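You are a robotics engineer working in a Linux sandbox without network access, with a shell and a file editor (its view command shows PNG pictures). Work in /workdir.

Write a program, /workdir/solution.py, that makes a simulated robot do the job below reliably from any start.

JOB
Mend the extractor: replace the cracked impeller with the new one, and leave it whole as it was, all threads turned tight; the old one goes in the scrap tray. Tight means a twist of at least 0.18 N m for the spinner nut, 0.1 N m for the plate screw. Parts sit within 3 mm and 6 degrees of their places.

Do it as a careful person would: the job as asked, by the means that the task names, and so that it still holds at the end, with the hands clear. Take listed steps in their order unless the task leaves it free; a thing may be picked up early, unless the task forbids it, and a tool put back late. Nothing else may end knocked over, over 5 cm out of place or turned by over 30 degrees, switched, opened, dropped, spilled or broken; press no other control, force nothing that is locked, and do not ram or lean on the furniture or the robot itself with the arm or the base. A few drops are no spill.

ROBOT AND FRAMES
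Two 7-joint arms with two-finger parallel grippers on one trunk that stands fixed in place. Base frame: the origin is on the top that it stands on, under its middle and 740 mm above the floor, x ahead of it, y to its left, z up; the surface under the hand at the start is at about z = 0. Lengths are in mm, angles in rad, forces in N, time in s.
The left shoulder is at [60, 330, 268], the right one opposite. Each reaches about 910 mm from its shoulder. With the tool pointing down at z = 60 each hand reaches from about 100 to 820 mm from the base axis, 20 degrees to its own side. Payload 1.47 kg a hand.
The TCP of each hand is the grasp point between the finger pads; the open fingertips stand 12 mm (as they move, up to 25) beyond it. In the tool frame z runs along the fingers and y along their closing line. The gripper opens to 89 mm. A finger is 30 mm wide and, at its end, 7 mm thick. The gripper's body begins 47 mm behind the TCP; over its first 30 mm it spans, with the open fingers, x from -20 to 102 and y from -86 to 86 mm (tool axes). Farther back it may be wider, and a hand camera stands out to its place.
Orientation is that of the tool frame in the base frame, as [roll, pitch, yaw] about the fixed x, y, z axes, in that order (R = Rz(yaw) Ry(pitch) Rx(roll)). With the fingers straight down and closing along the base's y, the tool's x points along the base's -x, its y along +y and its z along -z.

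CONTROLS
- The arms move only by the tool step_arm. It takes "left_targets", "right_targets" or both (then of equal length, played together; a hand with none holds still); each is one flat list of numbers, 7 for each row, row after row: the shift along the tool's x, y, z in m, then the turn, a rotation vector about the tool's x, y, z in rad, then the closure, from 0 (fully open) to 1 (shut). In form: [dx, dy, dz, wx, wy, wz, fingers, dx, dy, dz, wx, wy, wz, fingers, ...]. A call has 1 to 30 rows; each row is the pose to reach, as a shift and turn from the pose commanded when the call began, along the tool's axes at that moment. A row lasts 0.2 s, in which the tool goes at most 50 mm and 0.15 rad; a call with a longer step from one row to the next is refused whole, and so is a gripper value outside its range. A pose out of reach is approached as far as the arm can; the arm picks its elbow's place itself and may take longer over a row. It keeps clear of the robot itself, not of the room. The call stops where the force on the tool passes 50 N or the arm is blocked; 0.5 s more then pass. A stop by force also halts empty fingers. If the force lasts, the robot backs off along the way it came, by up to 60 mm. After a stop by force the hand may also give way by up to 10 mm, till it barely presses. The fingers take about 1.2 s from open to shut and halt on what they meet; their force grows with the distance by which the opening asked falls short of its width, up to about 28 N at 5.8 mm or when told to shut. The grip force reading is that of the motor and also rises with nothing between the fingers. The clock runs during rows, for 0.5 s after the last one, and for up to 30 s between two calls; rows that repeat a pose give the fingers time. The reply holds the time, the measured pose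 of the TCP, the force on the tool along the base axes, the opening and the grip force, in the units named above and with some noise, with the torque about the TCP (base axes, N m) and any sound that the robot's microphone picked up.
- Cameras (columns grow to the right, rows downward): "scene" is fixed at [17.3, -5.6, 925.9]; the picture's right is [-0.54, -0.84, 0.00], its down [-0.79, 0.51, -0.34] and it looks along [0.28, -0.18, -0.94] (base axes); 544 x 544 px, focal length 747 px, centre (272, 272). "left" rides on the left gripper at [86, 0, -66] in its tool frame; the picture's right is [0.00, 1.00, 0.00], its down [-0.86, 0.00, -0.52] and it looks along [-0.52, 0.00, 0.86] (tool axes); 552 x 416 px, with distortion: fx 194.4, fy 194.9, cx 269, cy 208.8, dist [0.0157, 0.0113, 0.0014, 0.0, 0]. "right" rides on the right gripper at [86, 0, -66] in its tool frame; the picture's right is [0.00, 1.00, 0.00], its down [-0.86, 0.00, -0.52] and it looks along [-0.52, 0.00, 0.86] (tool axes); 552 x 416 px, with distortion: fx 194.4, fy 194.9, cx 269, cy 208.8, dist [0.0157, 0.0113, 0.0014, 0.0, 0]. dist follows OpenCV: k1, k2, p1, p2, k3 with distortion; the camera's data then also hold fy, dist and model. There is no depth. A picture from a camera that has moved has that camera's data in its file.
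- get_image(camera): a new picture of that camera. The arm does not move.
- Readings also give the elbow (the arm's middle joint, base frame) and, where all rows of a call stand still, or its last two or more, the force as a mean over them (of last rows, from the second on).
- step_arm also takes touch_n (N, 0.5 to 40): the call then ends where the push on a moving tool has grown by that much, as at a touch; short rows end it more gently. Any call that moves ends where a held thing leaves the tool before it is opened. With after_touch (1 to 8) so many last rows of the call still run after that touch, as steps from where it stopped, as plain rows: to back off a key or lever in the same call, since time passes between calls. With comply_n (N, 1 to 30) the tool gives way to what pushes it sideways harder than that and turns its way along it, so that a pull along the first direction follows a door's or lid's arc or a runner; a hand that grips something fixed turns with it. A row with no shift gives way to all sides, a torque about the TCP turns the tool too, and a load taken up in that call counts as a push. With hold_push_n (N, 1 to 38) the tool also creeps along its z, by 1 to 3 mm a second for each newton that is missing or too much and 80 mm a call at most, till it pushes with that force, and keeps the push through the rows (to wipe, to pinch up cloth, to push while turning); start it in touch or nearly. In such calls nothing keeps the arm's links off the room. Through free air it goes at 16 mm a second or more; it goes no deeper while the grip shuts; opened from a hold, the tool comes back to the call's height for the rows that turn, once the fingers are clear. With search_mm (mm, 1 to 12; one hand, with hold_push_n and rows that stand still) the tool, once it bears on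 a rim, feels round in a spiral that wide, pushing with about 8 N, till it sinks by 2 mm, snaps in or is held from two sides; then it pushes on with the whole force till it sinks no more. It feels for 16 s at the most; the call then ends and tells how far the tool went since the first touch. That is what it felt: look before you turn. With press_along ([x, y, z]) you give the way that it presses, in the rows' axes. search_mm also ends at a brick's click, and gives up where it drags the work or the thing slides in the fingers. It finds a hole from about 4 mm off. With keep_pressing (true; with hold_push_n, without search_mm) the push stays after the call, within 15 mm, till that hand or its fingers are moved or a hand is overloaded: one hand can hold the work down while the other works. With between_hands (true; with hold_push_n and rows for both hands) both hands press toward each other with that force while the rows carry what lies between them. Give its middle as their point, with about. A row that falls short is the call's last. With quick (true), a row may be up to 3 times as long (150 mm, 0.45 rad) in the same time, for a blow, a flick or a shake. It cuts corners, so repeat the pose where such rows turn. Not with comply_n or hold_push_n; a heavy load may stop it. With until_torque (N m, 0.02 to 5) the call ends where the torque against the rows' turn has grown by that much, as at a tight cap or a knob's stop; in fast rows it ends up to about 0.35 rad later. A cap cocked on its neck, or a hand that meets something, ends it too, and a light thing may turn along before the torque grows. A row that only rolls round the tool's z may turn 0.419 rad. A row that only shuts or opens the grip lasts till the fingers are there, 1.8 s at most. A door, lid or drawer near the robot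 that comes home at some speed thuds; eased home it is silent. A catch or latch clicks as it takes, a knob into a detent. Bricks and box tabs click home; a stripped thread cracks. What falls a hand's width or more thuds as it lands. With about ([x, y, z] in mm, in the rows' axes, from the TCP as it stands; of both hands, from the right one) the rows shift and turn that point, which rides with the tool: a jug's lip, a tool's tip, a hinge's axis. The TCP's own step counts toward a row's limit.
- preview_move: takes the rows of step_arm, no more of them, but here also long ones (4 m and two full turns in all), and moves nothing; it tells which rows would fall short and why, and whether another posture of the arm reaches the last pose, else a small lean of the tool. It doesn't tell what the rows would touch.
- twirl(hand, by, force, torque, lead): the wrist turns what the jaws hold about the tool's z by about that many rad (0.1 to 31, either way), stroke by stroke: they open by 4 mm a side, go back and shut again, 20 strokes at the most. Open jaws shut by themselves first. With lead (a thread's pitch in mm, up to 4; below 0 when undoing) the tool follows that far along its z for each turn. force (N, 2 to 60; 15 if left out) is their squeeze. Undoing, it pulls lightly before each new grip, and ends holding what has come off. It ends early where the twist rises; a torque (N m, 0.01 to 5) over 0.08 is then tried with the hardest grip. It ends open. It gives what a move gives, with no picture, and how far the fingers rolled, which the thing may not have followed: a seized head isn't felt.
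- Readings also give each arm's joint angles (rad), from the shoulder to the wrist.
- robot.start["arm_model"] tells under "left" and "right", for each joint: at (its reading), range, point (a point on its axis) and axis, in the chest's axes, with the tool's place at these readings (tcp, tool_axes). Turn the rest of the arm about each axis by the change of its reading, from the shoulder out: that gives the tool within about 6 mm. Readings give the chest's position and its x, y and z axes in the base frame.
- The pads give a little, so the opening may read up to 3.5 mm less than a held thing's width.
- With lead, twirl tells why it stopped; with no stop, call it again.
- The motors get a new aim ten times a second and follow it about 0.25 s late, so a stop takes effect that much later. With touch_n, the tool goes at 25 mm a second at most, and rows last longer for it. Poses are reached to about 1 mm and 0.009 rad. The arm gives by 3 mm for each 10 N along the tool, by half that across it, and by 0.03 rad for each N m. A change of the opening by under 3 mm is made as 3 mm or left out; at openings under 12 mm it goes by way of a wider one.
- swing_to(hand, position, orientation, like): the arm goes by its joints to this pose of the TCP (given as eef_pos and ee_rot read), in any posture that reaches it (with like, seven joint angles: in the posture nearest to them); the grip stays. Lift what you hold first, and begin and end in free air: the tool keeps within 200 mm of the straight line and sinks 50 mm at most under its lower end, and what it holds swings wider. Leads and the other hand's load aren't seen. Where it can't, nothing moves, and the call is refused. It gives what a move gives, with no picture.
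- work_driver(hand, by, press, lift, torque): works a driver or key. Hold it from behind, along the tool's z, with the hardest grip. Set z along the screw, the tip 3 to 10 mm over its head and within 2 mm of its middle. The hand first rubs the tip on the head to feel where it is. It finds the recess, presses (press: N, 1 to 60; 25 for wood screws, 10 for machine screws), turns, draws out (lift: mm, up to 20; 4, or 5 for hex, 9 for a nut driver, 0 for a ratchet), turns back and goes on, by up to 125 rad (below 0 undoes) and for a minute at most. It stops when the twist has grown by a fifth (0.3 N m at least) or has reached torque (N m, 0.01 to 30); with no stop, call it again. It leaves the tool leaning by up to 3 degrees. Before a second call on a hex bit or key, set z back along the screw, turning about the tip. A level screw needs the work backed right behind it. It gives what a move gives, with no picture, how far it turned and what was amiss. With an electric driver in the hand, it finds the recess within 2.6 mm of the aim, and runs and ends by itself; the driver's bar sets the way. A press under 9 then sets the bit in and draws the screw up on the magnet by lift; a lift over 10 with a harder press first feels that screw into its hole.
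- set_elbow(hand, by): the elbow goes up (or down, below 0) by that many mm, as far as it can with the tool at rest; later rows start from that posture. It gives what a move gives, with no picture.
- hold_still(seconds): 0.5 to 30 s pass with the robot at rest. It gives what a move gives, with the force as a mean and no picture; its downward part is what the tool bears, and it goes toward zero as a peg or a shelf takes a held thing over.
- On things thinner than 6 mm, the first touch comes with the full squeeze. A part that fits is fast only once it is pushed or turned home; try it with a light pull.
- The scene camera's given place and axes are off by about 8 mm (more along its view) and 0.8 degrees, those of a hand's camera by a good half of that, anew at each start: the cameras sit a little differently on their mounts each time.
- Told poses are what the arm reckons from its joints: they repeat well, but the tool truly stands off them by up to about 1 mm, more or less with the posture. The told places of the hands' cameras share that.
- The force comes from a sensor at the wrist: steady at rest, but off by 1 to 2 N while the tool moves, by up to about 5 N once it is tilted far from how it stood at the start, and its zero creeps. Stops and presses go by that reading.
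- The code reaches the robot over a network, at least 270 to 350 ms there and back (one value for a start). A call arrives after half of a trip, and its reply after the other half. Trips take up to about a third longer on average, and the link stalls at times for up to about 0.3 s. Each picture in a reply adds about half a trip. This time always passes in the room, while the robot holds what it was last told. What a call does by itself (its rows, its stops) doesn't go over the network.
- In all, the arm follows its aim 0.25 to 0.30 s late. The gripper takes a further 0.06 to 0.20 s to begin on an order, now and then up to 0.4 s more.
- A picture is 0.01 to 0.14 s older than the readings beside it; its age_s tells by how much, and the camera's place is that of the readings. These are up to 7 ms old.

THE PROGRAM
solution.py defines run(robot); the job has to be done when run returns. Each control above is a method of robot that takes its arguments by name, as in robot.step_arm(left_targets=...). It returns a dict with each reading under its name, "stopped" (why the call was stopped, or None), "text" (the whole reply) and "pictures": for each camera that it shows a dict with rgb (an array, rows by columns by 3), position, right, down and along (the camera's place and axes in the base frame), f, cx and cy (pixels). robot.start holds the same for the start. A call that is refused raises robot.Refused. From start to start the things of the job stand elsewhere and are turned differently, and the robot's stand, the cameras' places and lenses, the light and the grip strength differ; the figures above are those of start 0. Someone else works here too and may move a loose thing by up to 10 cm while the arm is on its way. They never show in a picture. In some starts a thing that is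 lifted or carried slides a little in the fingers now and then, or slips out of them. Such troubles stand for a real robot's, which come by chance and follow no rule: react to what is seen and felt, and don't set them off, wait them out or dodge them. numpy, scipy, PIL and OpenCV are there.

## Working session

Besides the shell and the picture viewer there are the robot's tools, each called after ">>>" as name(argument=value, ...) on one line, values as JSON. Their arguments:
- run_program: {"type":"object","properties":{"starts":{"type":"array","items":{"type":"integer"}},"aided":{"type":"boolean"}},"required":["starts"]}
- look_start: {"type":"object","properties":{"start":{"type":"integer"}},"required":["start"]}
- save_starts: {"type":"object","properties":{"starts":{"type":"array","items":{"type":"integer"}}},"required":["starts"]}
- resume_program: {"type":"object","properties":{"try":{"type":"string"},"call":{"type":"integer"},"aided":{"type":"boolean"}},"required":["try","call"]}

Start 0 reads:
clock: 0.0
left_eef_pos: [461.2, -28.4, 290.4]
left_ee_rot: [3.14, 0.0, 3.14]
left_ft_force: [0.0, 0.0, 0.0]
left_moment: [0.0, 0.0, 0.0]
left_grip_width: 88.9
left_grasp_force: 0.0
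left_joint angles: [0.613, 0.206, 0.133, 1.609, -0.03, 1.33, -2.395]
left_elbow: [147.0, 261.0, 544.0]
right_eef_pos: [377.8, -515.0, 293.1]
right_ee_rot: [-3.142, 0.0, -3.14]
right_ft_force: [0.0, 0.0, 0.0]
right_moment: [0.0, 0.0, 0.0]
right_grip_width: 88.9
right_grasp_force: 0.0
right_joint angles: [-1.059, -0.422, 0.445, 2.222, 0.183, 1.311, 2.442]
right_elbow: [41.9, -251.8, 554.9]
chest position: [0.0, 0.1, 267.9]
chest axes: [[1.0, -0.0004, 0.0], [0.0004, 1.0, 0.0], [0.0, 0.0, 1.0]]
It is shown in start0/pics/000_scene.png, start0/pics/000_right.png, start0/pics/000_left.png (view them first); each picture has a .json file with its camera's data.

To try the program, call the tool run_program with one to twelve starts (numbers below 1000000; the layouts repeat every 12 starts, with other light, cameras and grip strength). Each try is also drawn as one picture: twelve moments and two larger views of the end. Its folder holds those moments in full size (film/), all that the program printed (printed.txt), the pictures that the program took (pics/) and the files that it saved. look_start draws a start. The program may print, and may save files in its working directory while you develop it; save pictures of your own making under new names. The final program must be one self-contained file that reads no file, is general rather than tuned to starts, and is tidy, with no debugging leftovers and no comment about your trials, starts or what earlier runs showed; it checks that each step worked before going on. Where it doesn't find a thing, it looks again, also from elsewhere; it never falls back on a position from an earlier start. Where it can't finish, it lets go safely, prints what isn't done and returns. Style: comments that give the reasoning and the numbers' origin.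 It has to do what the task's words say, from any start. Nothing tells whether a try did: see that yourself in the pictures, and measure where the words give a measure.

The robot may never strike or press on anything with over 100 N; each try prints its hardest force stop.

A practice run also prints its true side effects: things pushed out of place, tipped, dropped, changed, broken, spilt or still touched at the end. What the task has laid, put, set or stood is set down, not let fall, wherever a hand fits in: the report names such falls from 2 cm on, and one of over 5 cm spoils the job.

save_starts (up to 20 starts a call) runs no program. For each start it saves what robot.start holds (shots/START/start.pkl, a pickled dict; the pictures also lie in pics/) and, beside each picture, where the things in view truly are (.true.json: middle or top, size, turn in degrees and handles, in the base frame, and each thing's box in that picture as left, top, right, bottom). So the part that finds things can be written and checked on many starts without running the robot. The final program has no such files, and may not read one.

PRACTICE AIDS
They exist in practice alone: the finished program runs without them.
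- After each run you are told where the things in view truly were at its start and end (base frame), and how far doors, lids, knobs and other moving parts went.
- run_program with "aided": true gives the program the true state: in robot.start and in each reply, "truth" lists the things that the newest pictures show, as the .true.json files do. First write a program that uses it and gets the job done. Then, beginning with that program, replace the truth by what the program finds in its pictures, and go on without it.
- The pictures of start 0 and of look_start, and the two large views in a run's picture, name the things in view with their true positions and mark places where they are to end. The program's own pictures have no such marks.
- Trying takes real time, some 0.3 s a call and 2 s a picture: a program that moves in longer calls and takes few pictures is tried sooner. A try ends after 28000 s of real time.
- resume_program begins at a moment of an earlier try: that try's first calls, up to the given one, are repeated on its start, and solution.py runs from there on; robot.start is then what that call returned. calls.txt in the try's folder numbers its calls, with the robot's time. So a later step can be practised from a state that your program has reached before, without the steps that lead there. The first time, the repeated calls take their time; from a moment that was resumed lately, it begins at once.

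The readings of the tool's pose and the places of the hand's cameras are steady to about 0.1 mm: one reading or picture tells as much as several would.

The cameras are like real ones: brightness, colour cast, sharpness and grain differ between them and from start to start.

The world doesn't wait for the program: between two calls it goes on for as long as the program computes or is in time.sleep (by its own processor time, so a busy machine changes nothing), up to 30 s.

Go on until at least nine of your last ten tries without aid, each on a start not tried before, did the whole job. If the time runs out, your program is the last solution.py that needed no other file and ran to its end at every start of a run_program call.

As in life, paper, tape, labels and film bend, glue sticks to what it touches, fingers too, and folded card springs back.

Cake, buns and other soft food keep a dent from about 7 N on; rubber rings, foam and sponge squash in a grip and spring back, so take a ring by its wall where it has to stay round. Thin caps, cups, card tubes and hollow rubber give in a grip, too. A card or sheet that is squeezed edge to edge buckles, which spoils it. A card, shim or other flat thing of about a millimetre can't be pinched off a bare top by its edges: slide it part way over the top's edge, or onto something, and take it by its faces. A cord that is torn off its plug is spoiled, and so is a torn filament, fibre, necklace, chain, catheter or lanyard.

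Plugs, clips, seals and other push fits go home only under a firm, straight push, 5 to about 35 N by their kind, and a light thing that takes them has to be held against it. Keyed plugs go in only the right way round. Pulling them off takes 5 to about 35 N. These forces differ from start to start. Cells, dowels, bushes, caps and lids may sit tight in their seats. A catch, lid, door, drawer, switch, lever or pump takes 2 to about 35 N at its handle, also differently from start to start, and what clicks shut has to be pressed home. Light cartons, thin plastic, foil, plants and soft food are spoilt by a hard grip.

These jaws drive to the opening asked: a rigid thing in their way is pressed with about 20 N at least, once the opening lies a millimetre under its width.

```bash
cd /workdir; ls -laR . | head -50; cat start0/pics/*.json; nproc; free -g; python3 -c "import cv2, scipy, numpy; print(cv2.__version__, scipy.__version__, numpy.__version__)"
```

```text
.:
total 16
drwxr-xr-x  4 agent agent 4096 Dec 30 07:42 .
drwxr-xr-x 22 root  root  4096 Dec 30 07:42 ..
drwxr-xr-x  2 agent agent 4096 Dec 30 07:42 pics
drwxr-xr-x  3 agent agent 4096 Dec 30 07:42 start0

./pics:
total 8
drwxr-xr-x 2 agent agent 4096 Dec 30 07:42 .
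drwxr-xr-x 4 agent agent 4096 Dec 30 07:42 ..

./start0:
total 12
drwxr-xr-x 3 agent agent 4096 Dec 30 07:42 .
drwxr-xr-x 4 agent agent 4096 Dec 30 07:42 ..
drwxr-xr-x 2 agent agent 4096 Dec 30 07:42 pics

./start0/pics:
total 1012
drwxr-xr-x 2 agent agent   4096 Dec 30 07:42 .
drwxr-xr-x 3 agent agent   4096 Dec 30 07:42 ..
-rw-r--r-- 1 agent agent    266 Jan  1  1970 000_left.json
-rw-r--r-- 1 agent agent 265993 Jan  1  1970 000_left.png
-rw-r--r-- 1 agent agent    267 Jan  1  1970 000_right.json
-rw-r--r-- 1 agent agent 295882 Jan  1  1970 000_right.png
-rw-r--r-- 1 agent agent    194 Jan  1  1970 000_scene.json
-rw-r--r-- 1 agent agent 448349 Jan  1  1970 000_scene.png
{"position": [375.0, -27.7, 356.9], "right": [0.0024, 1.0, 0.001], "down": [0.8565, -0.0025, 0.5162], "along": [0.5162, -0.0005, -0.8565], "f": 194.4, "cx": 269.0, "cy": 208.8, "fy": 194.9, "dist": [0.0157, 0.0113, 0.0014, 0.0, 0], "model": "radial", "age_s": 0.029}{"position": [291.2, -515.1, 359.9], "right": [-0.0011, 1.0, 0.0003], "down": [0.8568, 0.0008, 0.5157], "along": [0.5157, 0.0009, -0.8568], "f": 194.4, "cx": 269.0, "cy": 208.8, "fy": 194.9, "dist": [0.0157, 0.0113, 0.0014, 0.0, 0], "model": "radial", "age_s": 0.024}{"position": [17.3, -5.6, 925.9], "right": [-0.5387, -0.8425, 0.0], "down": [-0.7932, 0.5071, -0.3372], "along": [0.2841, -0.1816, -0.9414], "f": 747.3, "cx": 272.0, "cy": 272.0, "age_s": 0.094}2
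               total        used        free      shared  buff/cache   available
Mem:               3           0           3           0           0           3
Swap:              0           0           0
4.12.0 1.16.1 2.3.5
```

View /workdir/start0/pics/000_scene.png

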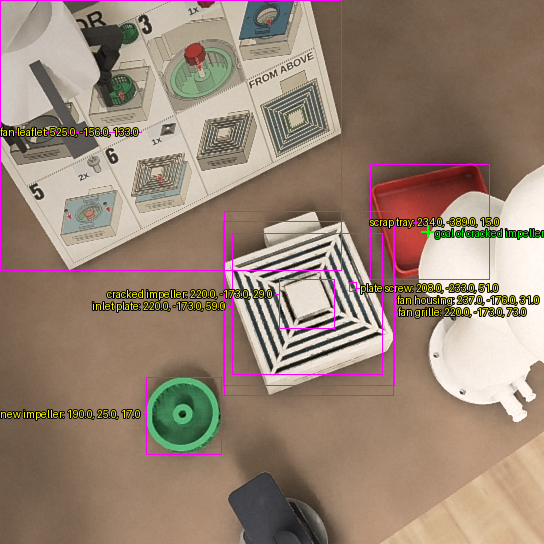

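View /workdir/start0/pics/000_right.png

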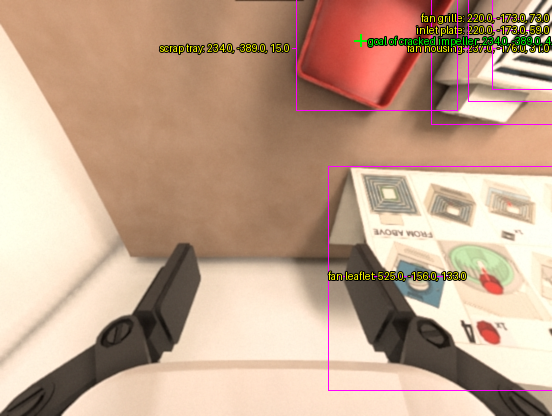

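View /workdir/start0/pics/000_left.png

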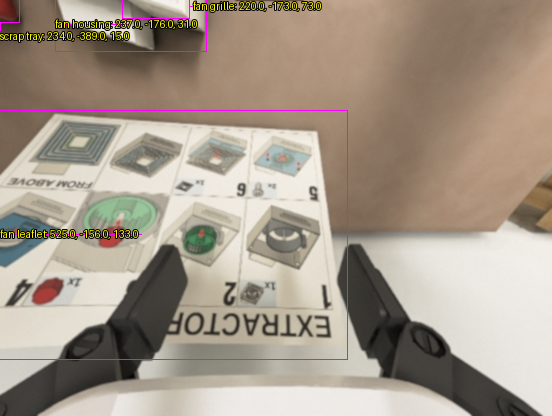

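>>> save_starts(starts=[0,1,2,3,4,5,6,7,8,9,10,11])

```text
shots/0: start.pkl, pics/000_scene.true.json, pics/000_right.true.json, pics/000_left.true.json
shots/1: start.pkl, pics/000_scene.true.json, pics/000_right.true.json, pics/000_left.true.json
shots/2: start.pkl, pics/000_scene.true.json, pics/000_right.true.json, pics/000_left.true.json
shots/3: start.pkl, pics/000_scene.true.json, pics/000_right.true.json, pics/000_left.true.json
shots/4: start.pkl, pics/000_scene.true.json, pics/000_right.true.json, pics/000_left.true.json
shots/5: start.pkl, pics/000_scene.true.json, pics/000_right.true.json, pics/000_left.true.json
shots/6: start.pkl, pics/000_scene.true.json, pics/000_right.true.json, pics/000_left.true.json
shots/7: start.pkl, pics/000_scene.true.json, pics/000_right.true.json, pics/000_left.true.json
shots/8: start.pkl, pics/000_scene.true.json, pics/000_right.true.json, pics/000_left.true.json
shots/9: start.pkl, pics/000_scene.true.json, pics/000_right.true.json, pics/000_left.true.json
shots/10: start.pkl, pics/000_scene.true.json, pics/000_right.true.json, pics/000_left.true.json
shots/11: start.pkl, pics/000_scene.true.json, pics/000_right.true.json, pics/000_left.true.json
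```

```bash
cd /workdir; cat shots/0/pics/000_scene.true.json; echo; python3 -c "
import pickle
s=pickle.load(open('shots/0/start.pkl','rb'))
for k,v in s.items():
    if k=='pictures':
        for c,p in v.items(): print(c,{a:(b if a!='rgb' else b.shape) for a,b in p.items()})
    else: print(k,':',v)
"
python3 -c "
from PIL import Image
W=Image.new('RGB',(544*4,544*3))
for i in range(12):
    W.paste(Image.open(f'shots/{i}/pics/000_scene.png'),(544*(i%4),544*(i//4)))
W.save('m_scene.png')
"
```

```text
{"time_s": 0.0, "things": [{"name": "fan housing", "centre": [237.0, -176.0, 31.0], "size": [160.0, 194.0, 62.0], "yaw": -102.0, "tilt": 0, "foot_top_z": [0.0, 62.0], "box": [224, 211, 393, 395]}, {"name": "new impeller", "centre": [190.0, 25.0, 17.0], "size": [88.0, 88.0, 34.0], "yaw": -106.0, "tilt": 0, "foot_top_z": [0.0, 34.0], "box": [146, 377, 221, 454]}, {"name": "inlet plate", "centre": [220.0, -173.0, 59.0], "size": [151.0, 151.0, 15.0], "yaw": -102.0, "tilt": 0, "foot_top_z": [52.0, 67.0], "box": [232, 233, 382, 374]}, {"name": "plate screw", "centre": [208.0, -233.0, 51.0], "size": [11.0, 11.0, 18.0], "yaw": -102.0, "tilt": 0, "foot_top_z": [42.0, 60.0], "box": [349, 282, 356, 291]}, {"name": "fan grille", "centre": [220.0, -173.0, 73.0], "size": [160.0, 160.0, 32.0], "yaw": -102.0, "tilt": 0, "foot_top_z": [58.0, 89.0], "box": [223, 221, 394, 385]}, {"name": "cracked impeller", "centre": [220.0, -173.0, 29.0], "size": [88.0, 88.0, 34.0], "yaw": -102.0, "tilt": 0, "foot_top_z": [12.0, 46.0], "box": [279, 279, 334, 328]}, {"name": "scrap tray", "top": [234.0, -389.0, 4.0], "size": [144.0, 124.0], "yaw": -109.0}, {"name": "fan leaflet", "centre": [525.0, -156.0, 133.0], "size": [420.0, 193.0, 265.0], "yaw": -93.0, "tilt": 0, "foot_top_z": [0.0, 265.0], "box":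 [0, 0, 341, 270]}, {"name": "scrap tray", "centre": [234.0, -389.0, 15.0], "size": [150.0, 130.0, 30.0], "yaw": -109.0, "tilt": 0, "foot_top_z": [0.0, 30.0], "box": [370, 164, 489, 279]}]}
stopped : None
text : clock: 0.0
left_eef_pos: [461.2, -28.4, 290.4]
left_ee_rot: [3.14, 0.0, 3.14]
left_ft_force: [0.0, 0.0, 0.0]
left_moment: [0.0, 0.0, 0.0]
left_grip_width: 88.9
left_grasp_force: 0.0
left_joint angles: [0.613, 0.206, 0.133, 1.609, -0.03, 1.33, -2.395]
left_elbow: [147.0, 261.0, 544.0]
right_eef_pos: [377.8, -515.0, 293.1]
right_ee_rot: [-3.142, 0.0, -3.14]
right_ft_force: [0.0, 0.0, 0.0]
right_moment: [0.0, 0.0, 0.0]
right_grip_width: 88.9
right_grasp_force: 0.0
right_joint angles: [-1.059, -0.422, 0.445, 2.222, 0.183, 1.311, 2.442]
right_elbow: [41.9, -251.8, 554.9]
chest position: [0.0, 0.1, 267.9]
chest axes: [[1.0, -0.0004, 0.0], [0.0004, 1.0, 0.0], [0.0, 0.0, 1.0]]
clock : 0.0
left_eef_pos : [461.2, -28.4, 290.4]
left_ee_rot : [3.14, 0.0, 3.14]
left_ft_force : [0.0, 0.0, 0.0]
left_moment : [0.0, 0.0, 0.0]
left_grip_width : 88.9
left_grasp_force : 0.0
left_joint angles : [0.613, 0.206, 0.133, 1.609, -0.03, 1.33, -2.395]
left_elbow : [147.0, 261.0, 544.0]
right_eef_pos : [377.8, -515.0, 293.1]
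right_ee_rot : [-3.142, 0.0, -3.14]
right_ft_force : [0.0, 0.0, 0.0]
right_moment : [0.0, 0.0, 0.0]
right_grip_width : 88.9
right_grasp_force : 0.0
right_joint angles : [-1.059, -0.422, 0.445, 2.222, 0.183, 1.311, 2.442]
right_elbow : [41.9, -251.8, 554.9]
chest position : [0.0, 0.1, 267.9]
chest axes : [[1.0, -0.0004, 0.0], [0.0004, 1.0, 0.0], [0.0, 0.0, 1.0]]
scene {'position': array([ 17.3,  -5.6, 925.9]), 'right': array([-0.5387, -0.8425,  0.    ]), 'down': array([-0.7932,  0.5071, -0.3372]), 'along': array([ 0.2841, -0.1816, -0.9414]), 'f': 747.3, 'cx': 272.0, 'cy': 272.0, 'age_s': 0.094, 'rgb': (544, 544, 3)}
right {'position': array([ 291.2, -515.1,  359.9]), 'right': array([-1.1e-03,  1.0e+00,  3.0e-04]), 'down': array([8.568e-01, 8.000e-04, 5.157e-01]), 'along': array([ 0.5157,  0.0009, -0.8568]), 'f': 194.4, 'cx': 269.0, 'cy': 208.8, 'fy': 194.9, 'dist': array([0.0157, 0.0113, 0.0014, 0.    , 0.    ]), 'model': 'radial', 'age_s': 0.024, 'rgb': (416, 552, 3)}
left {'position': array([375. , -27.7, 356.9]), 'right': array([0.0024, 1.    , 0.001 ]), 'down': array([ 0.8565, -0.0025,  0.5162]), 'along': array([ 5.162e-01, -5.000e-04, -8.565e-01]), 'f': 194.4, 'cx': 269.0, 'cy': 208.8, 'fy': 194.9, 'dist': array([0.0157, 0.0113, 0.0014, 0.    , 0.    ]), 'model': 'radial', 'age_s': 0.029, 'rgb': (416, 552, 3)}
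arm_model : {'left': {'at': [0.61261, 0.20612, 0.13195, 1.6085, -0.0288, 1.32942, -2.39459], 'range': [[-3.05433, 3.05433], [-2.02458, 2.05949], [-3.05433, 3.05433], [-0.05236, 3.15905], [-3.05433, 3.05433], [-1.65806, 3.10669], [-3.05433, 3.05433]], 'point': [[60.0, 330.0, 0.0], [60.0, 330.0, 0.0], [109.1, 295.5, 286.8], [146.8, 260.6, 276.2], [405.5, 23.3, 269.4], [405.5, 23.3, 269.4], [461.2, -28.4, 172.3]], 'axis': [[0.0, 0.0, -1.0], [0.575, 0.8182, 0.0], [-0.1674, 0.1176, -0.9788], [0.6753, 0.737, -0.0269], [-0.7115, 0.6606, 0.2395], [0.6806, 0.7326, 0.0011], [-0.0004, -0.0011, 1.0]], 'slides': [False, False, False, False, False, False, False], 'tcp': [461.3, -28.2, 22.5], 'tool_axes': [[-1.0, 0.0017, -0.0004], [0.0017, 1.0, 0.0011], [0.0004, 0.0011, -1.0]]}, 'right': {'at': [-1.05907, -0.42254, 0.44436, 2.2218, 0.18396, 1.31022, 2.44241], 'range': [[-3.05433, 3.05433], [-2.02458, 2.05949], [-3.05433, 3.05433], [-0.05236, 3.15905], [-3.05433, 3.05433], [-1.65806, 3.10669], [-3.05433, 3.05433]], 'point': [[60.0, -330.0, 0.0], [60.0, -330.0, 0.0], [1.2, -225.2, 267.3], [42.0, -251.9, 286.7], [319.8, -466.2, 271.9], [319.8, -466.2, 271.9], [378.0, -514.9, 174.9]], 'axis': [[0.0, 0.0, 1.0], [0.8719, 0.4896, 0.0], [-0.2008, 0.3576, 0.912], [0.5953, 0.7839, -0.1763], [0.7405, -0.6204, -0.2582], [0.6423, 0.7665, 0.0004], [-0.0001, 0.0006, -1.0]], 'slides': [False, False, False, False, False, False, False], 'tcp': [378.0, -514.8, 25.1], 'tool_axes': [[-1.0, -0.0017, 0.0001], [-0.0016, 1.0, 0.0006], [-0.0001, 0.0006, -1.0]]}}
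```

View /workdir/m_scene.png

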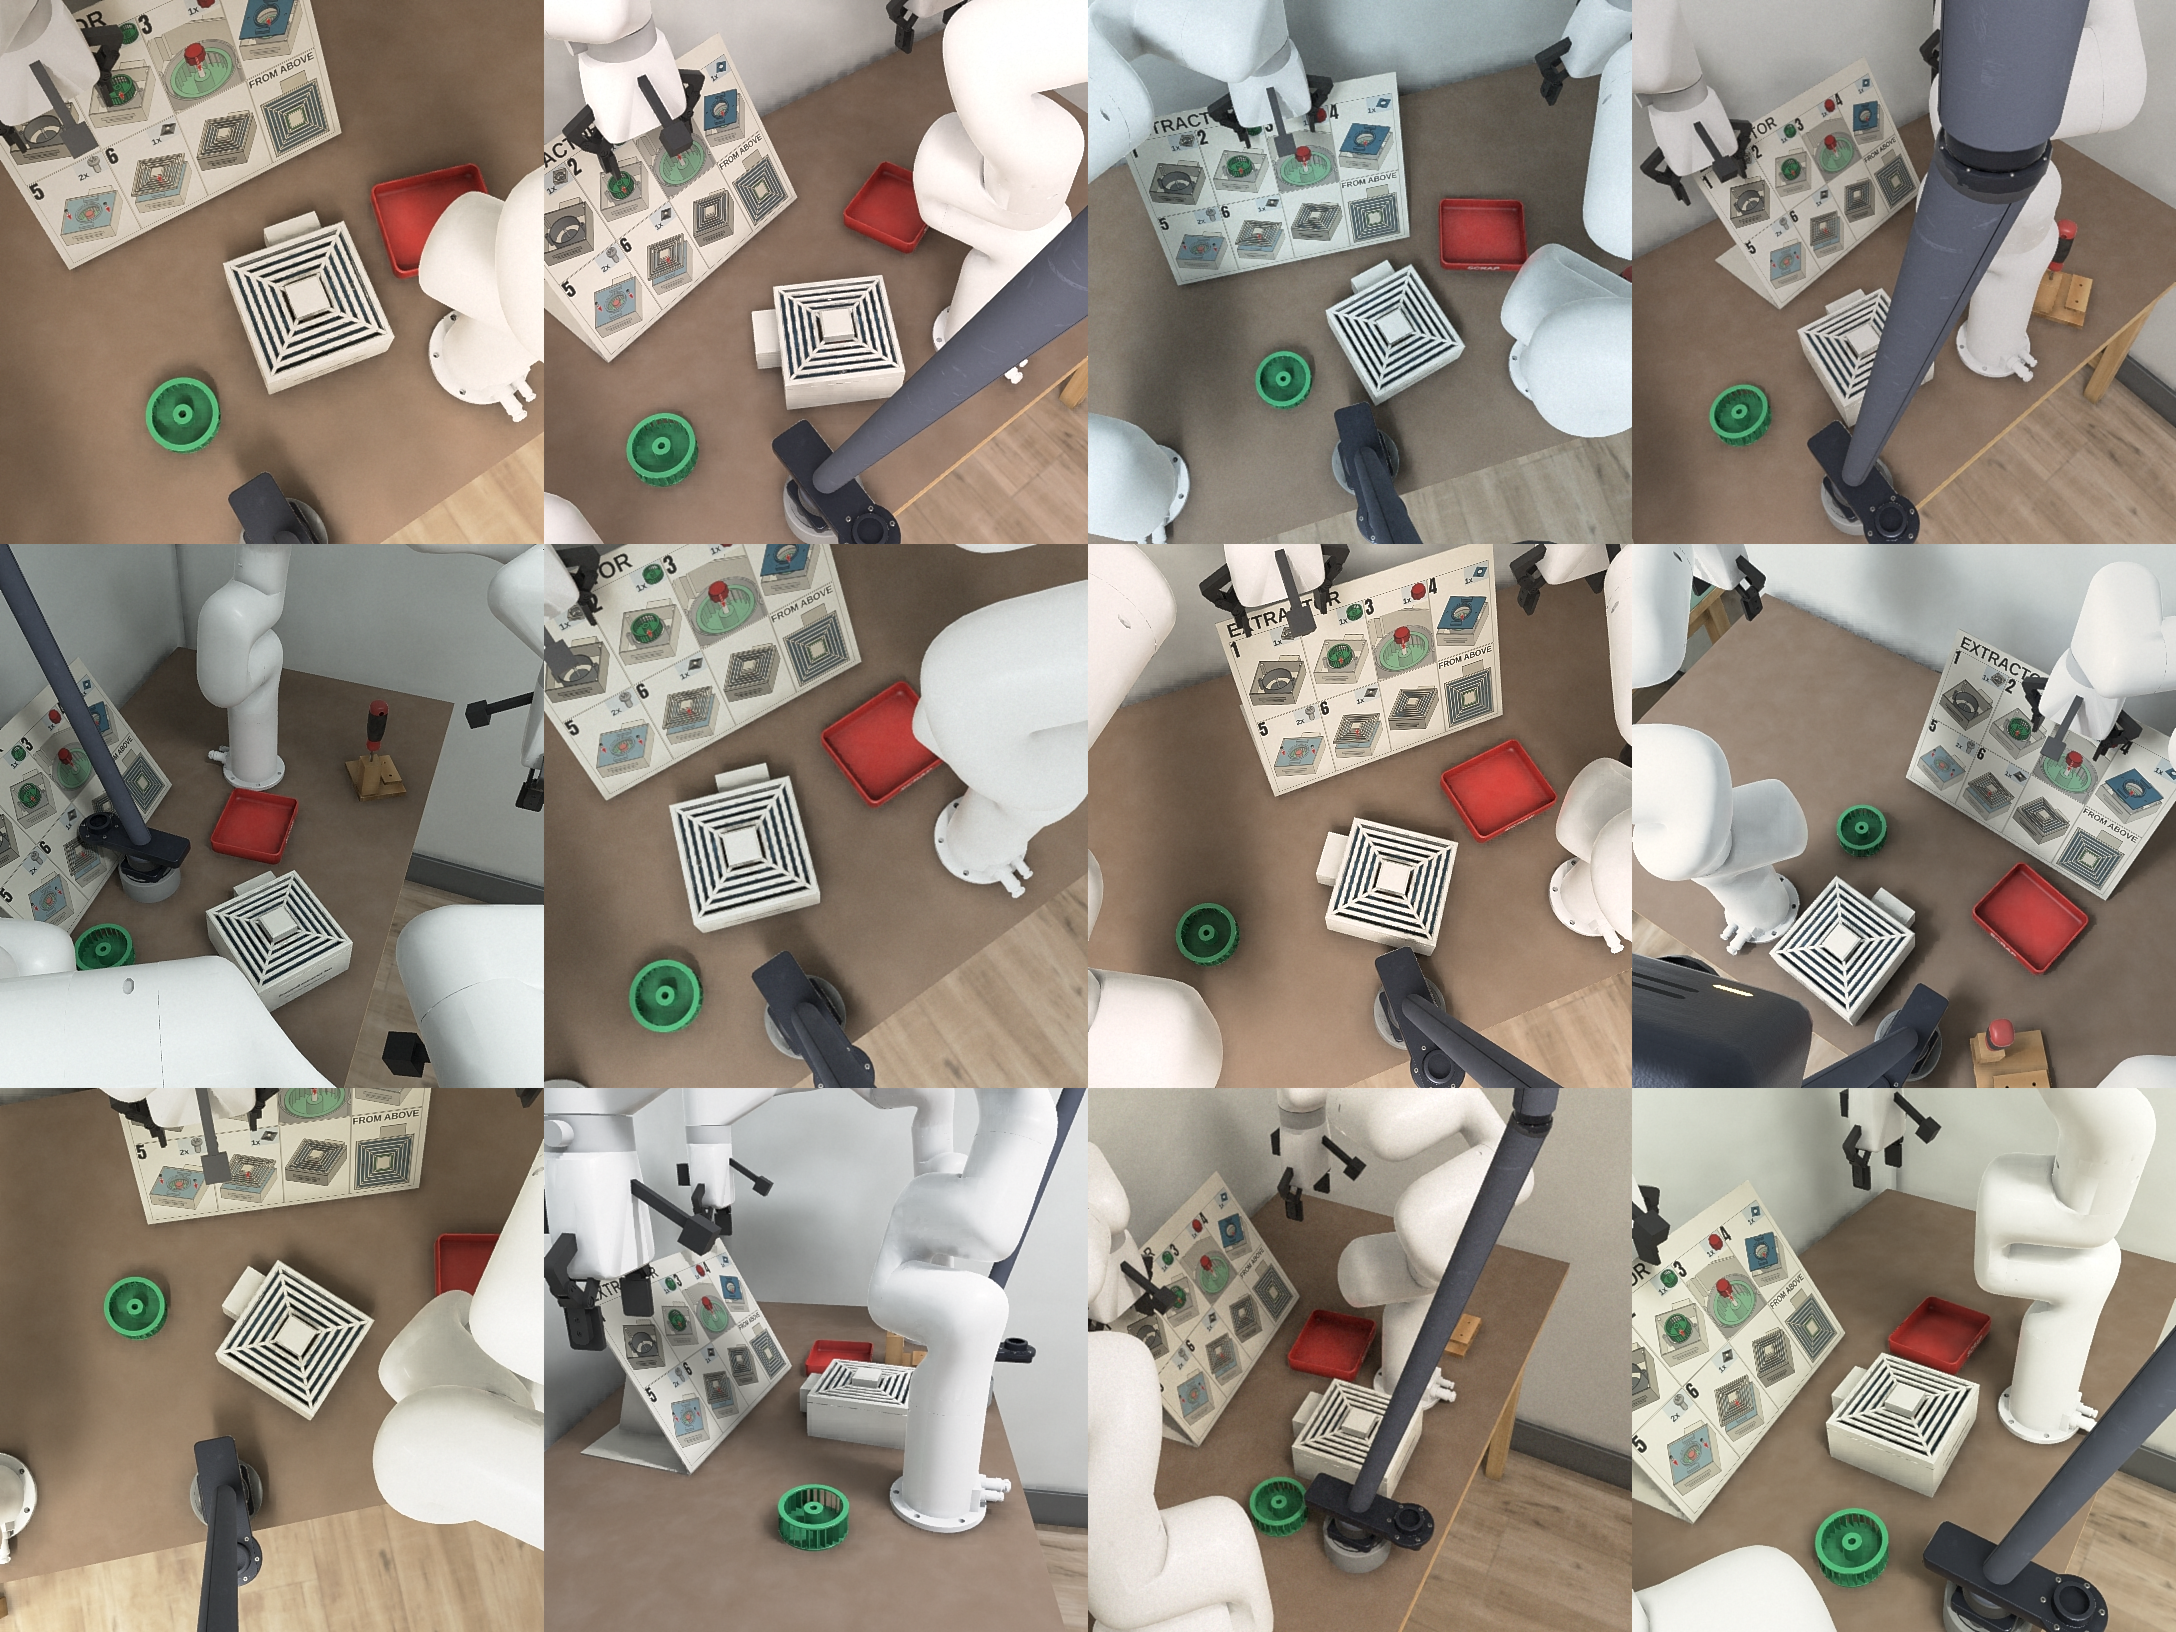

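```bash
cd /workdir; cat > tab.py <<'E'
import pickle,json,sys,numpy as np
for i in map(int,sys.argv[1:]):
    s=pickle.load(open(f'shots/{i}/start.pkl','rb'))
    print('==',i,'L',s['left_eef_pos'],s['left_ee_rot'],'R',s['right_eef_pos'],s['right_ee_rot'],'chest',s['chest position'],s['chest axes'][0])
    print('   jl',s['left_joint angles'],'jr',s['right_joint angles'])
    p=s['pictures']['scene'];print('   scene',p['position'],p['along'],p['f'],p['rgb'].shape, 'hand f',s['pictures']['left']['f'],s['pictures']['right']['f'], s['pictures']['right']['rgb'].shape)
    seen={}
    for c in ('scene','left','right'):
        for t in json.load(open(f'shots/{i}/pics/000_{c}.true.json'))['things']:
            if 'centre' in t: seen[t['name']]=t
    for n,t in sorted(seen.items()):
        print('   %-18s'%n,t['centre'],t['size'],t['yaw'],t['tilt'],t['foot_top_z'],{k:v for k,v in t.items() if k not in('name','centre','size','yaw','tilt','foot_top_z','box')} or '')
E
python3 tab.py 0 1 2 3 4 5 6 7 8 9 10 11
```

```text
== 0 L [461.2, -28.4, 290.4] [3.14, 0.0, 3.14] R [377.8, -515.0, 293.1] [-3.142, 0.0, -3.14] chest [0.0, 0.1, 267.9] [1.0, -0.0004, 0.0]
   jl [0.613, 0.206, 0.133, 1.609, -0.03, 1.33, -2.395] jr [-1.059, -0.422, 0.445, 2.222, 0.183, 1.311, 2.442]
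   scene [ 17.3  -5.6 925.9] [ 0.2841 -0.1816 -0.9414] 747.3 (544, 544, 3) hand f 194.4 194.4 (416, 552, 3)
   cracked impeller   [220.0, -173.0, 29.0] [88.0, 88.0, 34.0] -102.0 0 [12.0, 46.0] 
   fan grille         [220.0, -173.0, 73.0] [160.0, 160.0, 32.0] -102.0 0 [58.0, 89.0] 
   fan housing        [237.0, -176.0, 31.0] [160.0, 194.0, 62.0] -102.0 0 [0.0, 62.0] 
   fan leaflet        [525.0, -156.0, 133.0] [420.0, 193.0, 265.0] -93.0 0 [0.0, 265.0] 
   inlet plate        [220.0, -173.0, 59.0] [151.0, 151.0, 15.0] -102.0 0 [52.0, 67.0] 
   new impeller       [190.0, 25.0, 17.0] [88.0, 88.0, 34.0] -106.0 0 [0.0, 34.0] 
   plate screw        [208.0, -233.0, 51.0] [11.0, 11.0, 18.0] -102.0 0 [42.0, 60.0] 
   scrap tray         [234.0, -389.0, 15.0] [150.0, 130.0, 30.0] -109.0 0 [0.0, 30.0] 
== 1 L [390.3, -29.4, 307.6] [3.141, 0.002, 3.142] R [400.9, -500.5, 272.2] [3.138, 0.002, 3.14] chest [-0.2, 0.0, 268.0] [1.0, 0.0, 0.0]
   jl [0.749, 0.028, 0.08, 1.78, -0.003, 1.332, -2.313] jr [-1.216, -0.417, 0.642, 2.234, 0.262, 1.26, 2.445]
   scene [-210.1  173.8  877.8] [ 0.4706 -0.3657 -0.803 ] 683.0 (544, 544, 3) hand f 194.4 194.4 (416, 552, 3)
   cracked impeller   [167.0, -150.0, 29.0] [88.0, 88.0, 34.0] -29.0 0 [12.0, 46.0] 
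   fan grille         [167.0, -150.0, 73.0] [160.0, 160.0, 32.0] -29.0 0 [58.0, 89.0] 
   fan housing        [175.0, -135.0, 31.0] [160.0, 194.0, 62.0] -29.0 0 [0.0, 62.0] 
   fan leaflet        [492.0, -60.0, 133.0] [420.0, 193.0, 265.0] -77.0 0 [0.0, 265.0] 
   inlet plate        [167.0, -150.0, 59.0] [151.0, 151.0, 15.0] -29.0 0 [52.0, 67.0] 
   new impeller       [182.0, 126.0, 17.0] [88.0, 88.0, 34.0] -155.0 0 [0.0, 34.0] 
   scrap tray         [322.0, -402.0, 15.0] [150.0, 130.0, 30.0] -68.0 0 [0.0, 30.0] 
   spinner nut        [167.0, -150.0, 52.0] [28.0, 28.0, 20.0] -29.0 0 [42.0, 62.0] 
== 2 L [462.5, -6.4, 252.3] [-3.141, 0.0, -3.142] R [348.7, -404.1, 339.9] [3.141, 0.0, 3.142] chest [-0.1, 0.0, 268.1] [1.0, -0.0004, 0.0]
   jl [0.48, 0.173, 0.236, 1.763, -0.044, 1.211, -2.416] jr [-0.885, -0.696, 0.428, 2.255, 0.271, 1.538, 2.583]
   scene [-57.8  16.7 940.9] [ 0.3617 -0.1108 -0.9257] 577.4 (544, 544, 3) hand f 194.4 194.4 (416, 552, 3)
   cracked impeller   [176.0, -100.0, 29.0] [88.0, 88.0, 34.0] -77.0 0 [12.0, 46.0] 
   cross screwdriver  [114.0, -427.0, 114.0] [204.0, 34.0, 31.0] -94.0 87 [12.0, 217.0] {'handles': [[114.0, -423.0, 171.0]]}
   fan grille         [176.0, -100.0, 73.0] [160.0, 160.0, 32.0] -77.0 0 [58.0, 89.0] 
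   fan housing        [193.0, -96.0, 31.0] [160.0, 194.0, 62.0] -77.0 0 [0.0, 62.0] 
   fan leaflet        [460.0, 15.0, 133.0] [420.0, 193.0, 265.0] -94.0 0 [0.0, 265.0] 
   inlet plate        [176.0, -100.0, 59.0] [151.0, 151.0, 15.0] -77.0 0 [52.0, 67.0] 
   new impeller       [158.0, 90.0, 17.0] [88.0, 88.0, 34.0] -149.0 0 [0.0, 34.0] 
   plate screw        [190.0, -160.0, 51.0] [11.0, 11.0, 18.0] -77.0 0 [42.0, 60.0] 
   scrap tray         [313.0, -310.0, 15.0] [150.0, 130.0, 30.0] -108.0 0 [0.0, 30.0] 
   spinner nut        [176.0, -100.0, 52.0] [28.0, 28.0, 20.0] -77.0 0 [42.0, 62.0] 
== 3 L [456.7, -73.1, 252.8] [-3.142, 0.0, -3.142] R [353.0, -499.8, 321.9] [3.141, 0.0, -3.141] chest [0.1, 0.2, 267.8] [1.0, 0.0, 0.0]
   jl [0.59, 0.321, 0.244, 1.569, -0.08, 1.262, -2.297] jr [-1.028, -0.525, 0.387, 2.218, 0.192, 1.417, 2.423]
   scene [-239.2  106.4  810.5] [ 0.4885 -0.3978 -0.7766] 542.5 (544, 544, 3) hand f 194.4 194.4 (416, 552, 3)
   cracked impeller   [167.0, -139.0, 29.0] [88.0, 88.0, 34.0] -97.0 0 [12.0, 46.0] 
   cross screwdriver  [61.0, -460.0, 114.0] [204.0, 34.0, 31.0] -66.0 87 [12.0, 217.0] {'handles': [[59.0, -457.0, 171.0]]}
   fan grille         [167.0, -139.0, 73.0] [160.0, 160.0, 32.0] -97.0 0 [58.0, 89.0] 
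   fan housing        [184.0, -141.0, 31.0] [160.0, 194.0, 62.0] -97.0 0 [0.0, 62.0] 
   fan leaflet        [496.0, -272.0, 133.0] [420.0, 193.0, 265.0] -79.0 0 [0.0, 265.0] 
   inlet plate        [167.0, -139.0, 59.0] [151.0, 151.0, 15.0] -97.0 0 [52.0, 67.0] 
   new impeller       [214.0, 71.0, 17.0] [88.0, 88.0, 34.0] 61.0 0 [0.0, 34.0] 
   scrap tray         [239.0, -436.0, 15.0] [150.0, 130.0, 30.0] -75.0 0 [0.0, 30.0] 
   screwdriver stand  [51.0, -499.0, 43.0] [110.0, 95.0, 85.0] -61.0 0 [0.0, 85.0] 
== 4 L [543.9, 147.5, 285.6] [3.14, -0.002, -3.142] R [549.5, -330.5, 286.3] [3.141, 0.0, 3.14] chest [0.1, 0.1, 268.0] [1.0, 0.0, 0.0]
   jl [0.166, 0.136, 0.209, 1.714, -0.03, 1.297, -2.761] jr [1.836, -0.721, -1.412, 1.782, -0.712, 1.515, -2.618]
   scene [ 430.  -570.8  857.3] [-0.2465  0.6505 -0.7184] 622.4 (544, 544, 3) hand f 194.4 194.4 (416, 552, 3)
   cracked impeller   [255.0, -61.0, 29.0] [88.0, 88.0, 34.0] 51.0 0 [12.0, 46.0] 
   cross screwdriver  [292.0, 350.0, 114.0] [204.0, 34.0, 31.0] 117.0 87 [12.0, 217.0] {'handles': [[293.0, 347.0, 171.0]]}
   fan grille         [255.0, -61.0, 73.0] [160.0, 160.0, 32.0] 51.0 0 [58.0, 89.0] 
   fan housing        [241.0, -50.0, 31.0] [160.0, 194.0, 62.0] 51.0 0 [0.0, 62.0] 
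   inlet plate        [255.0, -61.0, 59.0] [151.0, 151.0, 15.0] 51.0 0 [52.0, 67.0] 
   new impeller       [10.0, -165.0, 17.0] [88.0, 88.0, 34.0] -151.0 0 [0.0, 34.0] 
   screwdriver stand  [299.0, 389.0, 43.0] [110.0, 95.0, 85.0] 122.0 0 [0.0, 85.0] 
   spinner nut        [255.0, -61.0, 52.0] [28.0, 28.0, 20.0] 51.0 0 [42.0, 62.0] 
== 5 L [463.0, 5.7, 301.8] [-3.141, 0.0, -3.141] R [439.1, -466.5, 270.3] [3.139, 0.0, 3.14] chest [0.1, -0.1, 268.0] [1.0, -0.0004, 0.0]
   jl [0.424, 0.134, 0.274, 1.672, -0.037, 1.34, -2.436] jr [-1.325, -0.396, 0.85, 2.166, 0.311, 1.262, 2.531]
   scene [-39.6   3.  974.5] [ 0.2447 -0.173  -0.954 ] 726.9 (544, 544, 3) hand f 194.4 194.4 (416, 552, 3)
   cracked impeller   [214.0, -51.0, 29.0] [88.0, 88.0, 34.0] -110.0 0 [12.0, 46.0] 
   fan grille         [214.0, -51.0, 73.0] [160.0, 160.0, 32.0] -110.0 0 [58.0, 89.0] 
   fan housing        [230.0, -57.0, 31.0] [160.0, 194.0, 62.0] -110.0 0 [0.0, 62.0] 
   fan leaflet        [483.0, -151.0, 133.0] [420.0, 193.0, 265.0] -94.0 0 [0.0, 265.0] 
   inlet plate        [214.0, -51.0, 59.0] [151.0, 151.0, 15.0] -110.0 0 [52.0, 67.0] 
   new impeller       [121.0, 131.0, 17.0] [88.0, 88.0, 34.0] 90.0 0 [0.0, 34.0] 
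   plate screw        [235.0, 6.0, 51.0] [11.0, 11.0, 18.0] -110.0 0 [42.0, 60.0] 
   scrap tray         [241.0, -305.0, 15.0] [150.0, 130.0, 30.0] -89.0 0 [0.0, 30.0] 
== 6 L [462.7, -3.8, 348.1] [3.141, 0.0, -3.142] R [384.2, -348.0, 328.4] [-3.14, 0.0, 3.142] chest [-0.2, -0.0, 268.0] [1.0, 0.0, 0.0]
   jl [0.494, 0.166, 0.223, 1.499, -0.037, 1.482, -2.424] jr [-0.956, -0.703, 0.628, 2.22, 0.389, 1.525, 2.674]
   scene [-71.  105.2 967.8] [ 0.3727 -0.1487 -0.916 ] 637.3 (544, 544, 3) hand f 194.4 194.4 (416, 552, 3)
   cracked impeller   [175.0, -45.0, 29.0] [88.0, 88.0, 34.0] -36.0 0 [12.0, 46.0] 
   cross screwdriver  [198.0, -421.0, 114.0] [204.0, 34.0, 31.0] -98.0 87 [12.0, 217.0] {'handles': [[199.0, -417.0, 171.0]]}
   fan grille         [175.0, -45.0, 73.0] [160.0, 160.0, 32.0] -36.0 0 [58.0, 89.0] 
   fan housing        [185.0, -31.0, 31.0] [160.0, 194.0, 62.0] -36.0 0 [0.0, 62.0] 
   fan leaflet        [495.0, -136.0, 133.0] [420.0, 193.0, 265.0] -89.0 0 [0.0, 265.0] 
   inlet plate        [175.0, -45.0, 59.0] [151.0, 151.0, 15.0] -36.0 0 [52.0, 67.0] 
   new impeller       [210.0, 236.0, 17.0] [88.0, 88.0, 34.0] -102.0 0 [0.0, 34.0] 
   plate screw        [225.0, -81.0, 51.0] [11.0, 11.0, 18.0] -36.0 0 [42.0, 60.0] 
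   scrap tray         [270.0, -271.0, 15.0] [150.0, 130.0, 30.0] -83.0 0 [0.0, 30.0] 
   screwdriver stand  [170.0, -449.0, 43.0] [110.0, 95.0, 85.0] -93.0 0 [0.0, 85.0] 
== 7 L [355.6, 524.0, 359.6] [-3.14, 0.0, -3.142] R [462.6, 6.0, 260.1] [3.142, 0.0, 3.14] chest [0.0, -0.1, 268.1] [1.0, -0.0004, 0.0]
   jl [-0.867, -0.428, 0.218, 2.066, 0.091, 1.496, 2.468] jr [0.48, 0.169, 0.234, 1.747, -0.04, 1.23, -2.416]
   scene [-85.6 -61.9 995.6] [ 0.3949  0.2355 -0.888 ] 609.7 (544, 544, 3) hand f 194.4 194.4 (416, 552, 3)
   cracked impeller   [67.0, 160.0, 29.0] [88.0, 88.0, 34.0] -96.0 0 [12.0, 46.0] 
   cross screwdriver  [58.0, -108.0, 114.0] [204.0, 34.0, 31.0] -57.0 87 [12.0, 217.0] {'handles': [[56.0, -104.0, 171.0]]}
   fan grille         [67.0, 160.0, 73.0] [160.0, 160.0, 32.0] -96.0 0 [58.0, 89.0] 
   fan housing        [85.0, 158.0, 31.0] [160.0, 194.0, 62.0] -96.0 0 [0.0, 62.0] 
   fan leaflet        [486.0, 38.0, 133.0] [420.0, 193.0, 265.0] -94.0 0 [0.0, 265.0] 
   inlet plate        [67.0, 160.0, 59.0] [151.0, 151.0, 15.0] -96.0 0 [52.0, 67.0] 
   new impeller       [265.0, 260.0, 17.0] [88.0, 88.0, 34.0] -82.0 0 [0.0, 34.0] 
   scrap tray         [276.0, -66.0, 15.0] [150.0, 130.0, 30.0] -104.0 0 [0.0, 30.0] 
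== 8 L [385.8, -68.4, 336.5] [3.141, 0.0, -3.142] R [345.0, -445.4, 360.0] [-3.141, 0.0, -3.141] chest [0.0, 0.0, 268.0] [1.0, -0.0004, 0.0]
   jl [0.785, 0.127, 0.11, 1.578, -0.014, 1.438, -2.246] jr [-0.97, -0.637, 0.396, 2.173, 0.232, 1.567, 2.494]
   scene [  19.4  -57.  1005.5] [ 0.1788 -0.0357 -0.9832] 688.4 (544, 544, 3) hand f 194.4 194.4 (416, 552, 3)
   cracked impeller   [192.0, -135.0, 29.0] [88.0, 88.0, 34.0] -44.0 0 [12.0, 46.0] 
   fan grille         [192.0, -135.0, 73.0] [160.0, 160.0, 32.0] -44.0 0 [58.0, 89.0] 
   fan housing        [204.0, -123.0, 31.0] [160.0, 194.0, 62.0] -44.0 0 [0.0, 62.0] 
   fan leaflet        [504.0, -171.0, 133.0] [420.0, 193.0, 265.0] -93.0 0 [0.0, 265.0] 
   inlet plate        [192.0, -135.0, 59.0] [151.0, 151.0, 15.0] -44.0 0 [52.0, 67.0] 
   new impeller       [289.0, 82.0, 17.0] [88.0, 88.0, 34.0] 147.0 0 [0.0, 34.0] 
   plate screw        [235.0, -178.0, 51.0] [11.0, 11.0, 18.0] -44.0 0 [42.0, 60.0] 
   scrap tray         [233.0, -438.0, 15.0] [150.0, 130.0, 30.0] -102.0 0 [0.0, 30.0] 
   spinner nut        [192.0, -135.0, 52.0] [28.0, 28.0, 20.0] -44.0 0 [42.0, 62.0] 
== 9 L [391.3, 500.7, 296.7] [3.141, 0.0, 3.141] R [462.6, -1.4, 293.7] [3.141, 0.0, -3.142] chest [0.0, -0.1, 267.9] [1.0, -0.0004, 0.0]
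   jl [-0.838, -0.38, 0.304, 2.201, 0.115, 1.306, 2.559] jr [0.506, 0.143, 0.195, 1.682, -0.028, 1.319, -2.436]
   scene [115.3 959.8 455.3] [ 0.1358 -0.9145 -0.3812] 557.5 (544, 544, 3) hand f 194.4 194.4 (416, 552, 3)
   fan grille         [174.0, 113.0, 73.0] [160.0, 160.0, 32.0] -97.0 0 [58.0, 89.0] 
   fan housing        [191.0, 111.0, 31.0] [160.0, 194.0, 62.0] -97.0 0 [0.0, 62.0] 
   fan leaflet        [472.0, 102.0, 133.0] [420.0, 193.0, 265.0] -99.0 0 [0.0, 265.0] 
   inlet plate        [174.0, 113.0, 59.0] [151.0, 151.0, 15.0] -97.0 0 [52.0, 67.0] 
   new impeller       [216.0, 406.0, 17.0] [88.0, 88.0, 34.0] -167.0 0 [0.0, 34.0] 
   scrap tray         [246.0, -119.0, 15.0] [150.0, 130.0, 30.0] -90.0 0 [0.0, 30.0] 
== 10 L [390.6, -31.5, 263.2] [3.141, 0.0, -3.141] R [302.4, -431.6, 271.8] [3.142, 0.0, 3.141] chest [-0.1, 0.2, 267.9] [1.0, 0.0, 0.0]
   jl [0.752, 0.045, 0.08, 1.885, -0.003, 1.21, -2.307] jr [-0.911, -0.831, 0.374, 2.538, 0.278, 1.405, 2.442]
   scene [-284.8  541.5  977.4] [ 0.3166 -0.6457 -0.6948] 747.3 (544, 544, 3) hand f 194.4 194.4 (416, 552, 3)
   cracked impeller   [72.0, -155.0, 29.0] [88.0, 88.0, 34.0] -87.0 0 [12.0, 46.0] 
   fan grille         [72.0, -155.0, 73.0] [160.0, 160.0, 32.0] -87.0 0 [58.0, 89.0] 
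   fan housing        [89.0, -154.0, 31.0] [160.0, 194.0, 62.0] -87.0 0 [0.0, 62.0] 
   fan leaflet        [437.0, -250.0, 133.0] [420.0, 193.0, 265.0] -85.0 0 [0.0, 265.0] 
   inlet plate        [72.0, -155.0, 59.0] [151.0, 151.0, 15.0] -87.0 0 [52.0, 67.0] 
   new impeller       [133.0, 2.0, 17.0] [88.0, 88.0, 34.0] 165.0 0 [0.0, 34.0] 
   scrap tray         [227.0, -358.0, 15.0] [150.0, 130.0, 30.0] -82.0 0 [0.0, 30.0] 
   screwdriver stand  [43.0, -494.0, 43.0] [110.0, 95.0, 85.0] -90.0 0 [0.0, 85.0] 
   spinner nut        [72.0, -155.0, 52.0] [28.0, 28.0, 20.0] -87.0 0 [42.0, 62.0] 
== 11 L [506.3, -20.5, 288.1] [3.139, -0.002, 3.142] R [430.6, -474.4, 253.4] [3.141, 0.0, 3.14] chest [-0.0, 0.1, 267.8] [1.0, -0.0004, 0.0]
   jl [0.508, 0.319, 0.195, 1.464, -0.063, 1.365, -2.435] jr [-1.274, -0.382, 0.799, 2.225, 0.29, 1.204, 2.524]
   scene [-78.5 314.4 679.9] [ 0.3688 -0.637  -0.677 ] 594.7 (544, 544, 3) hand f 194.4 194.4 (416, 552, 3)
   cracked impeller   [214.0, -186.0, 29.0] [88.0, 88.0, 34.0] -87.0 0 [12.0, 46.0] 
   fan grille         [214.0, -186.0, 73.0] [160.0, 160.0, 32.0] -87.0 0 [58.0, 89.0] 
   fan housing        [231.0, -185.0, 31.0] [160.0, 194.0, 62.0] -87.0 0 [0.0, 62.0] 
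   fan leaflet        [497.0, -119.0, 133.0] [420.0, 193.0, 265.0] -84.0 0 [0.0, 265.0] 
   inlet plate        [214.0, -186.0, 59.0] [151.0, 151.0, 15.0] -87.0 0 [52.0, 67.0] 
   new impeller       [176.0, 11.0, 17.0] [88.0, 88.0, 34.0] 114.0 0 [0.0, 34.0] 
   scrap tray         [271.0, -408.0, 15.0] [150.0, 130.0, 30.0] -91.0 0 [0.0, 30.0] 
   spinner nut        [214.0, -186.0, 52.0] [28.0, 28.0, 20.0] -87.0 0 [42.0, 62.0] 
```

```bash
cd /workdir; python3 -c "
from PIL import Image
a=Image.open('shots/5/pics/000_scene.png').crop((0,0,330,270)).resize((1320,1080),Image.LANCZOS); a.save('v1.png')
a=Image.open('shots/6/pics/000_scene.png').crop((110,0,430,270)).resize((1280,1080),Image.LANCZOS); a.save('v2.png')
"
```

```text
(no output)
```

View /workdir/v2.png

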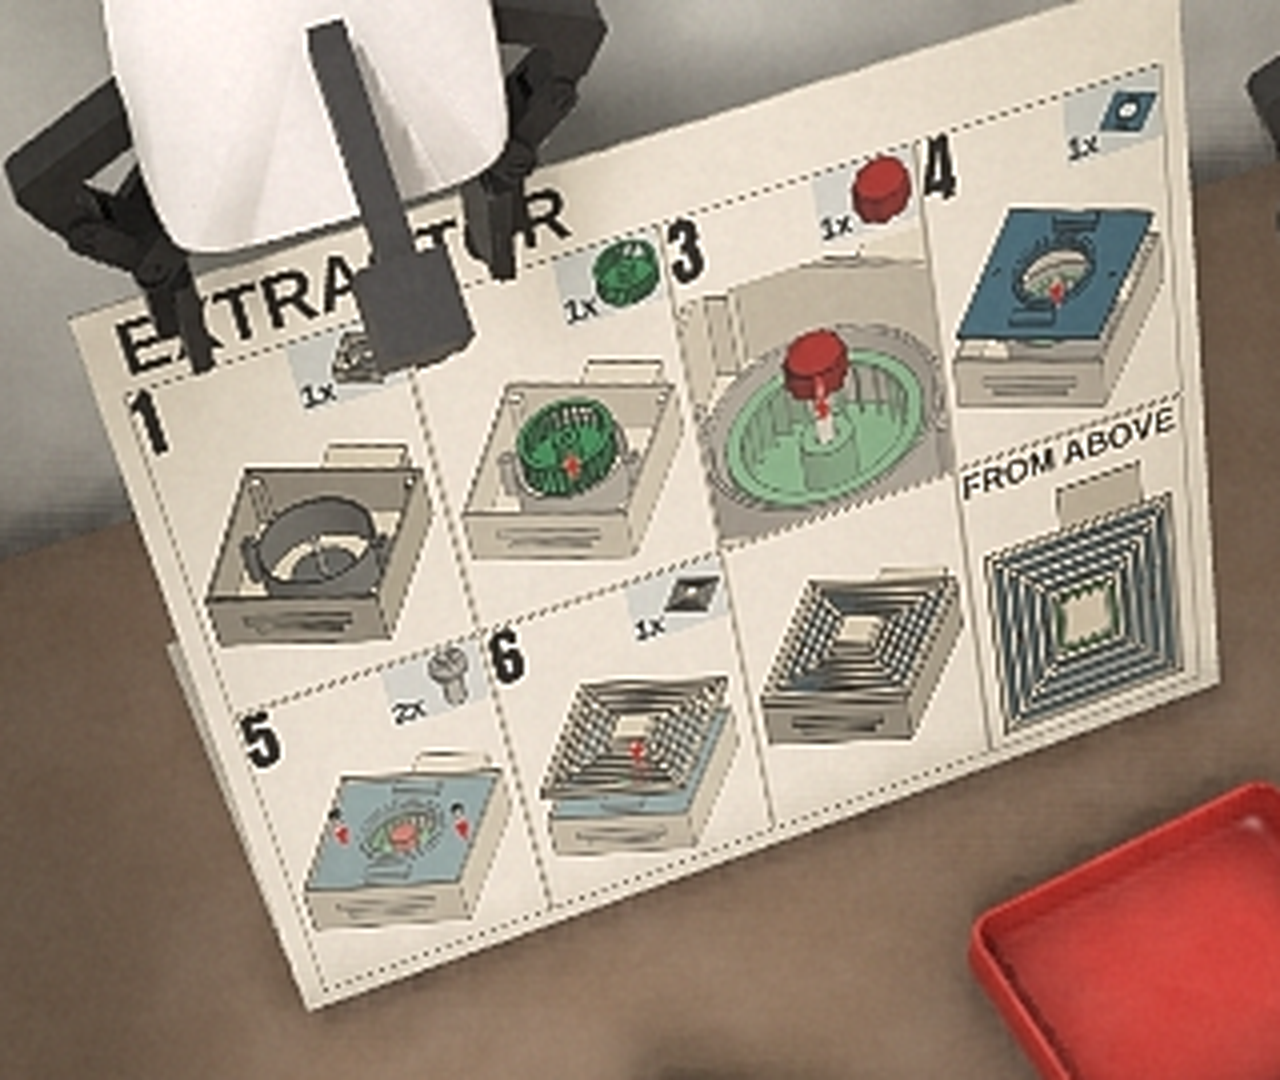

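>>> look_start(start=4)

```text
clock: 0.0
left_eef_pos: [543.9, 147.5, 285.6]
left_ee_rot: [3.14, -0.002, -3.142]
left_ft_force: [-0.2, -0.1, -0.2]
left_moment: [0.01, -0.02, 0.0]
left_grip_width: 88.8
left_grasp_force: 0.0
left_joint angles: [0.166, 0.136, 0.209, 1.714, -0.03, 1.297, -2.761]
left_elbow: [147.8, 303.8, 551.2]
right_eef_pos: [549.5, -330.5, 286.3]
right_ee_rot: [3.141, 0.0, 3.14]
right_ft_force: [0.0, -0.1, 0.0]
right_moment: [0.02, 0.0, 0.0]
right_grip_width: 88.8
right_grasp_force: 0.1
right_joint angles: [1.836, -0.721, -1.412, 1.782, -0.712, 1.515, -2.618]
right_elbow: [159.1, -496.9, 494.1]
chest position: [0.1, 0.1, 268.0]
chest axes: [[1.0, 0.0, 0.0], [0.0, 1.0, 0.0], [0.0, 0.0, 1.0]]
pictures: runs/002_start4/pics/000_scene.png, runs/002_start4/pics/000_right.png, runs/002_start4/pics/000_left.png
```

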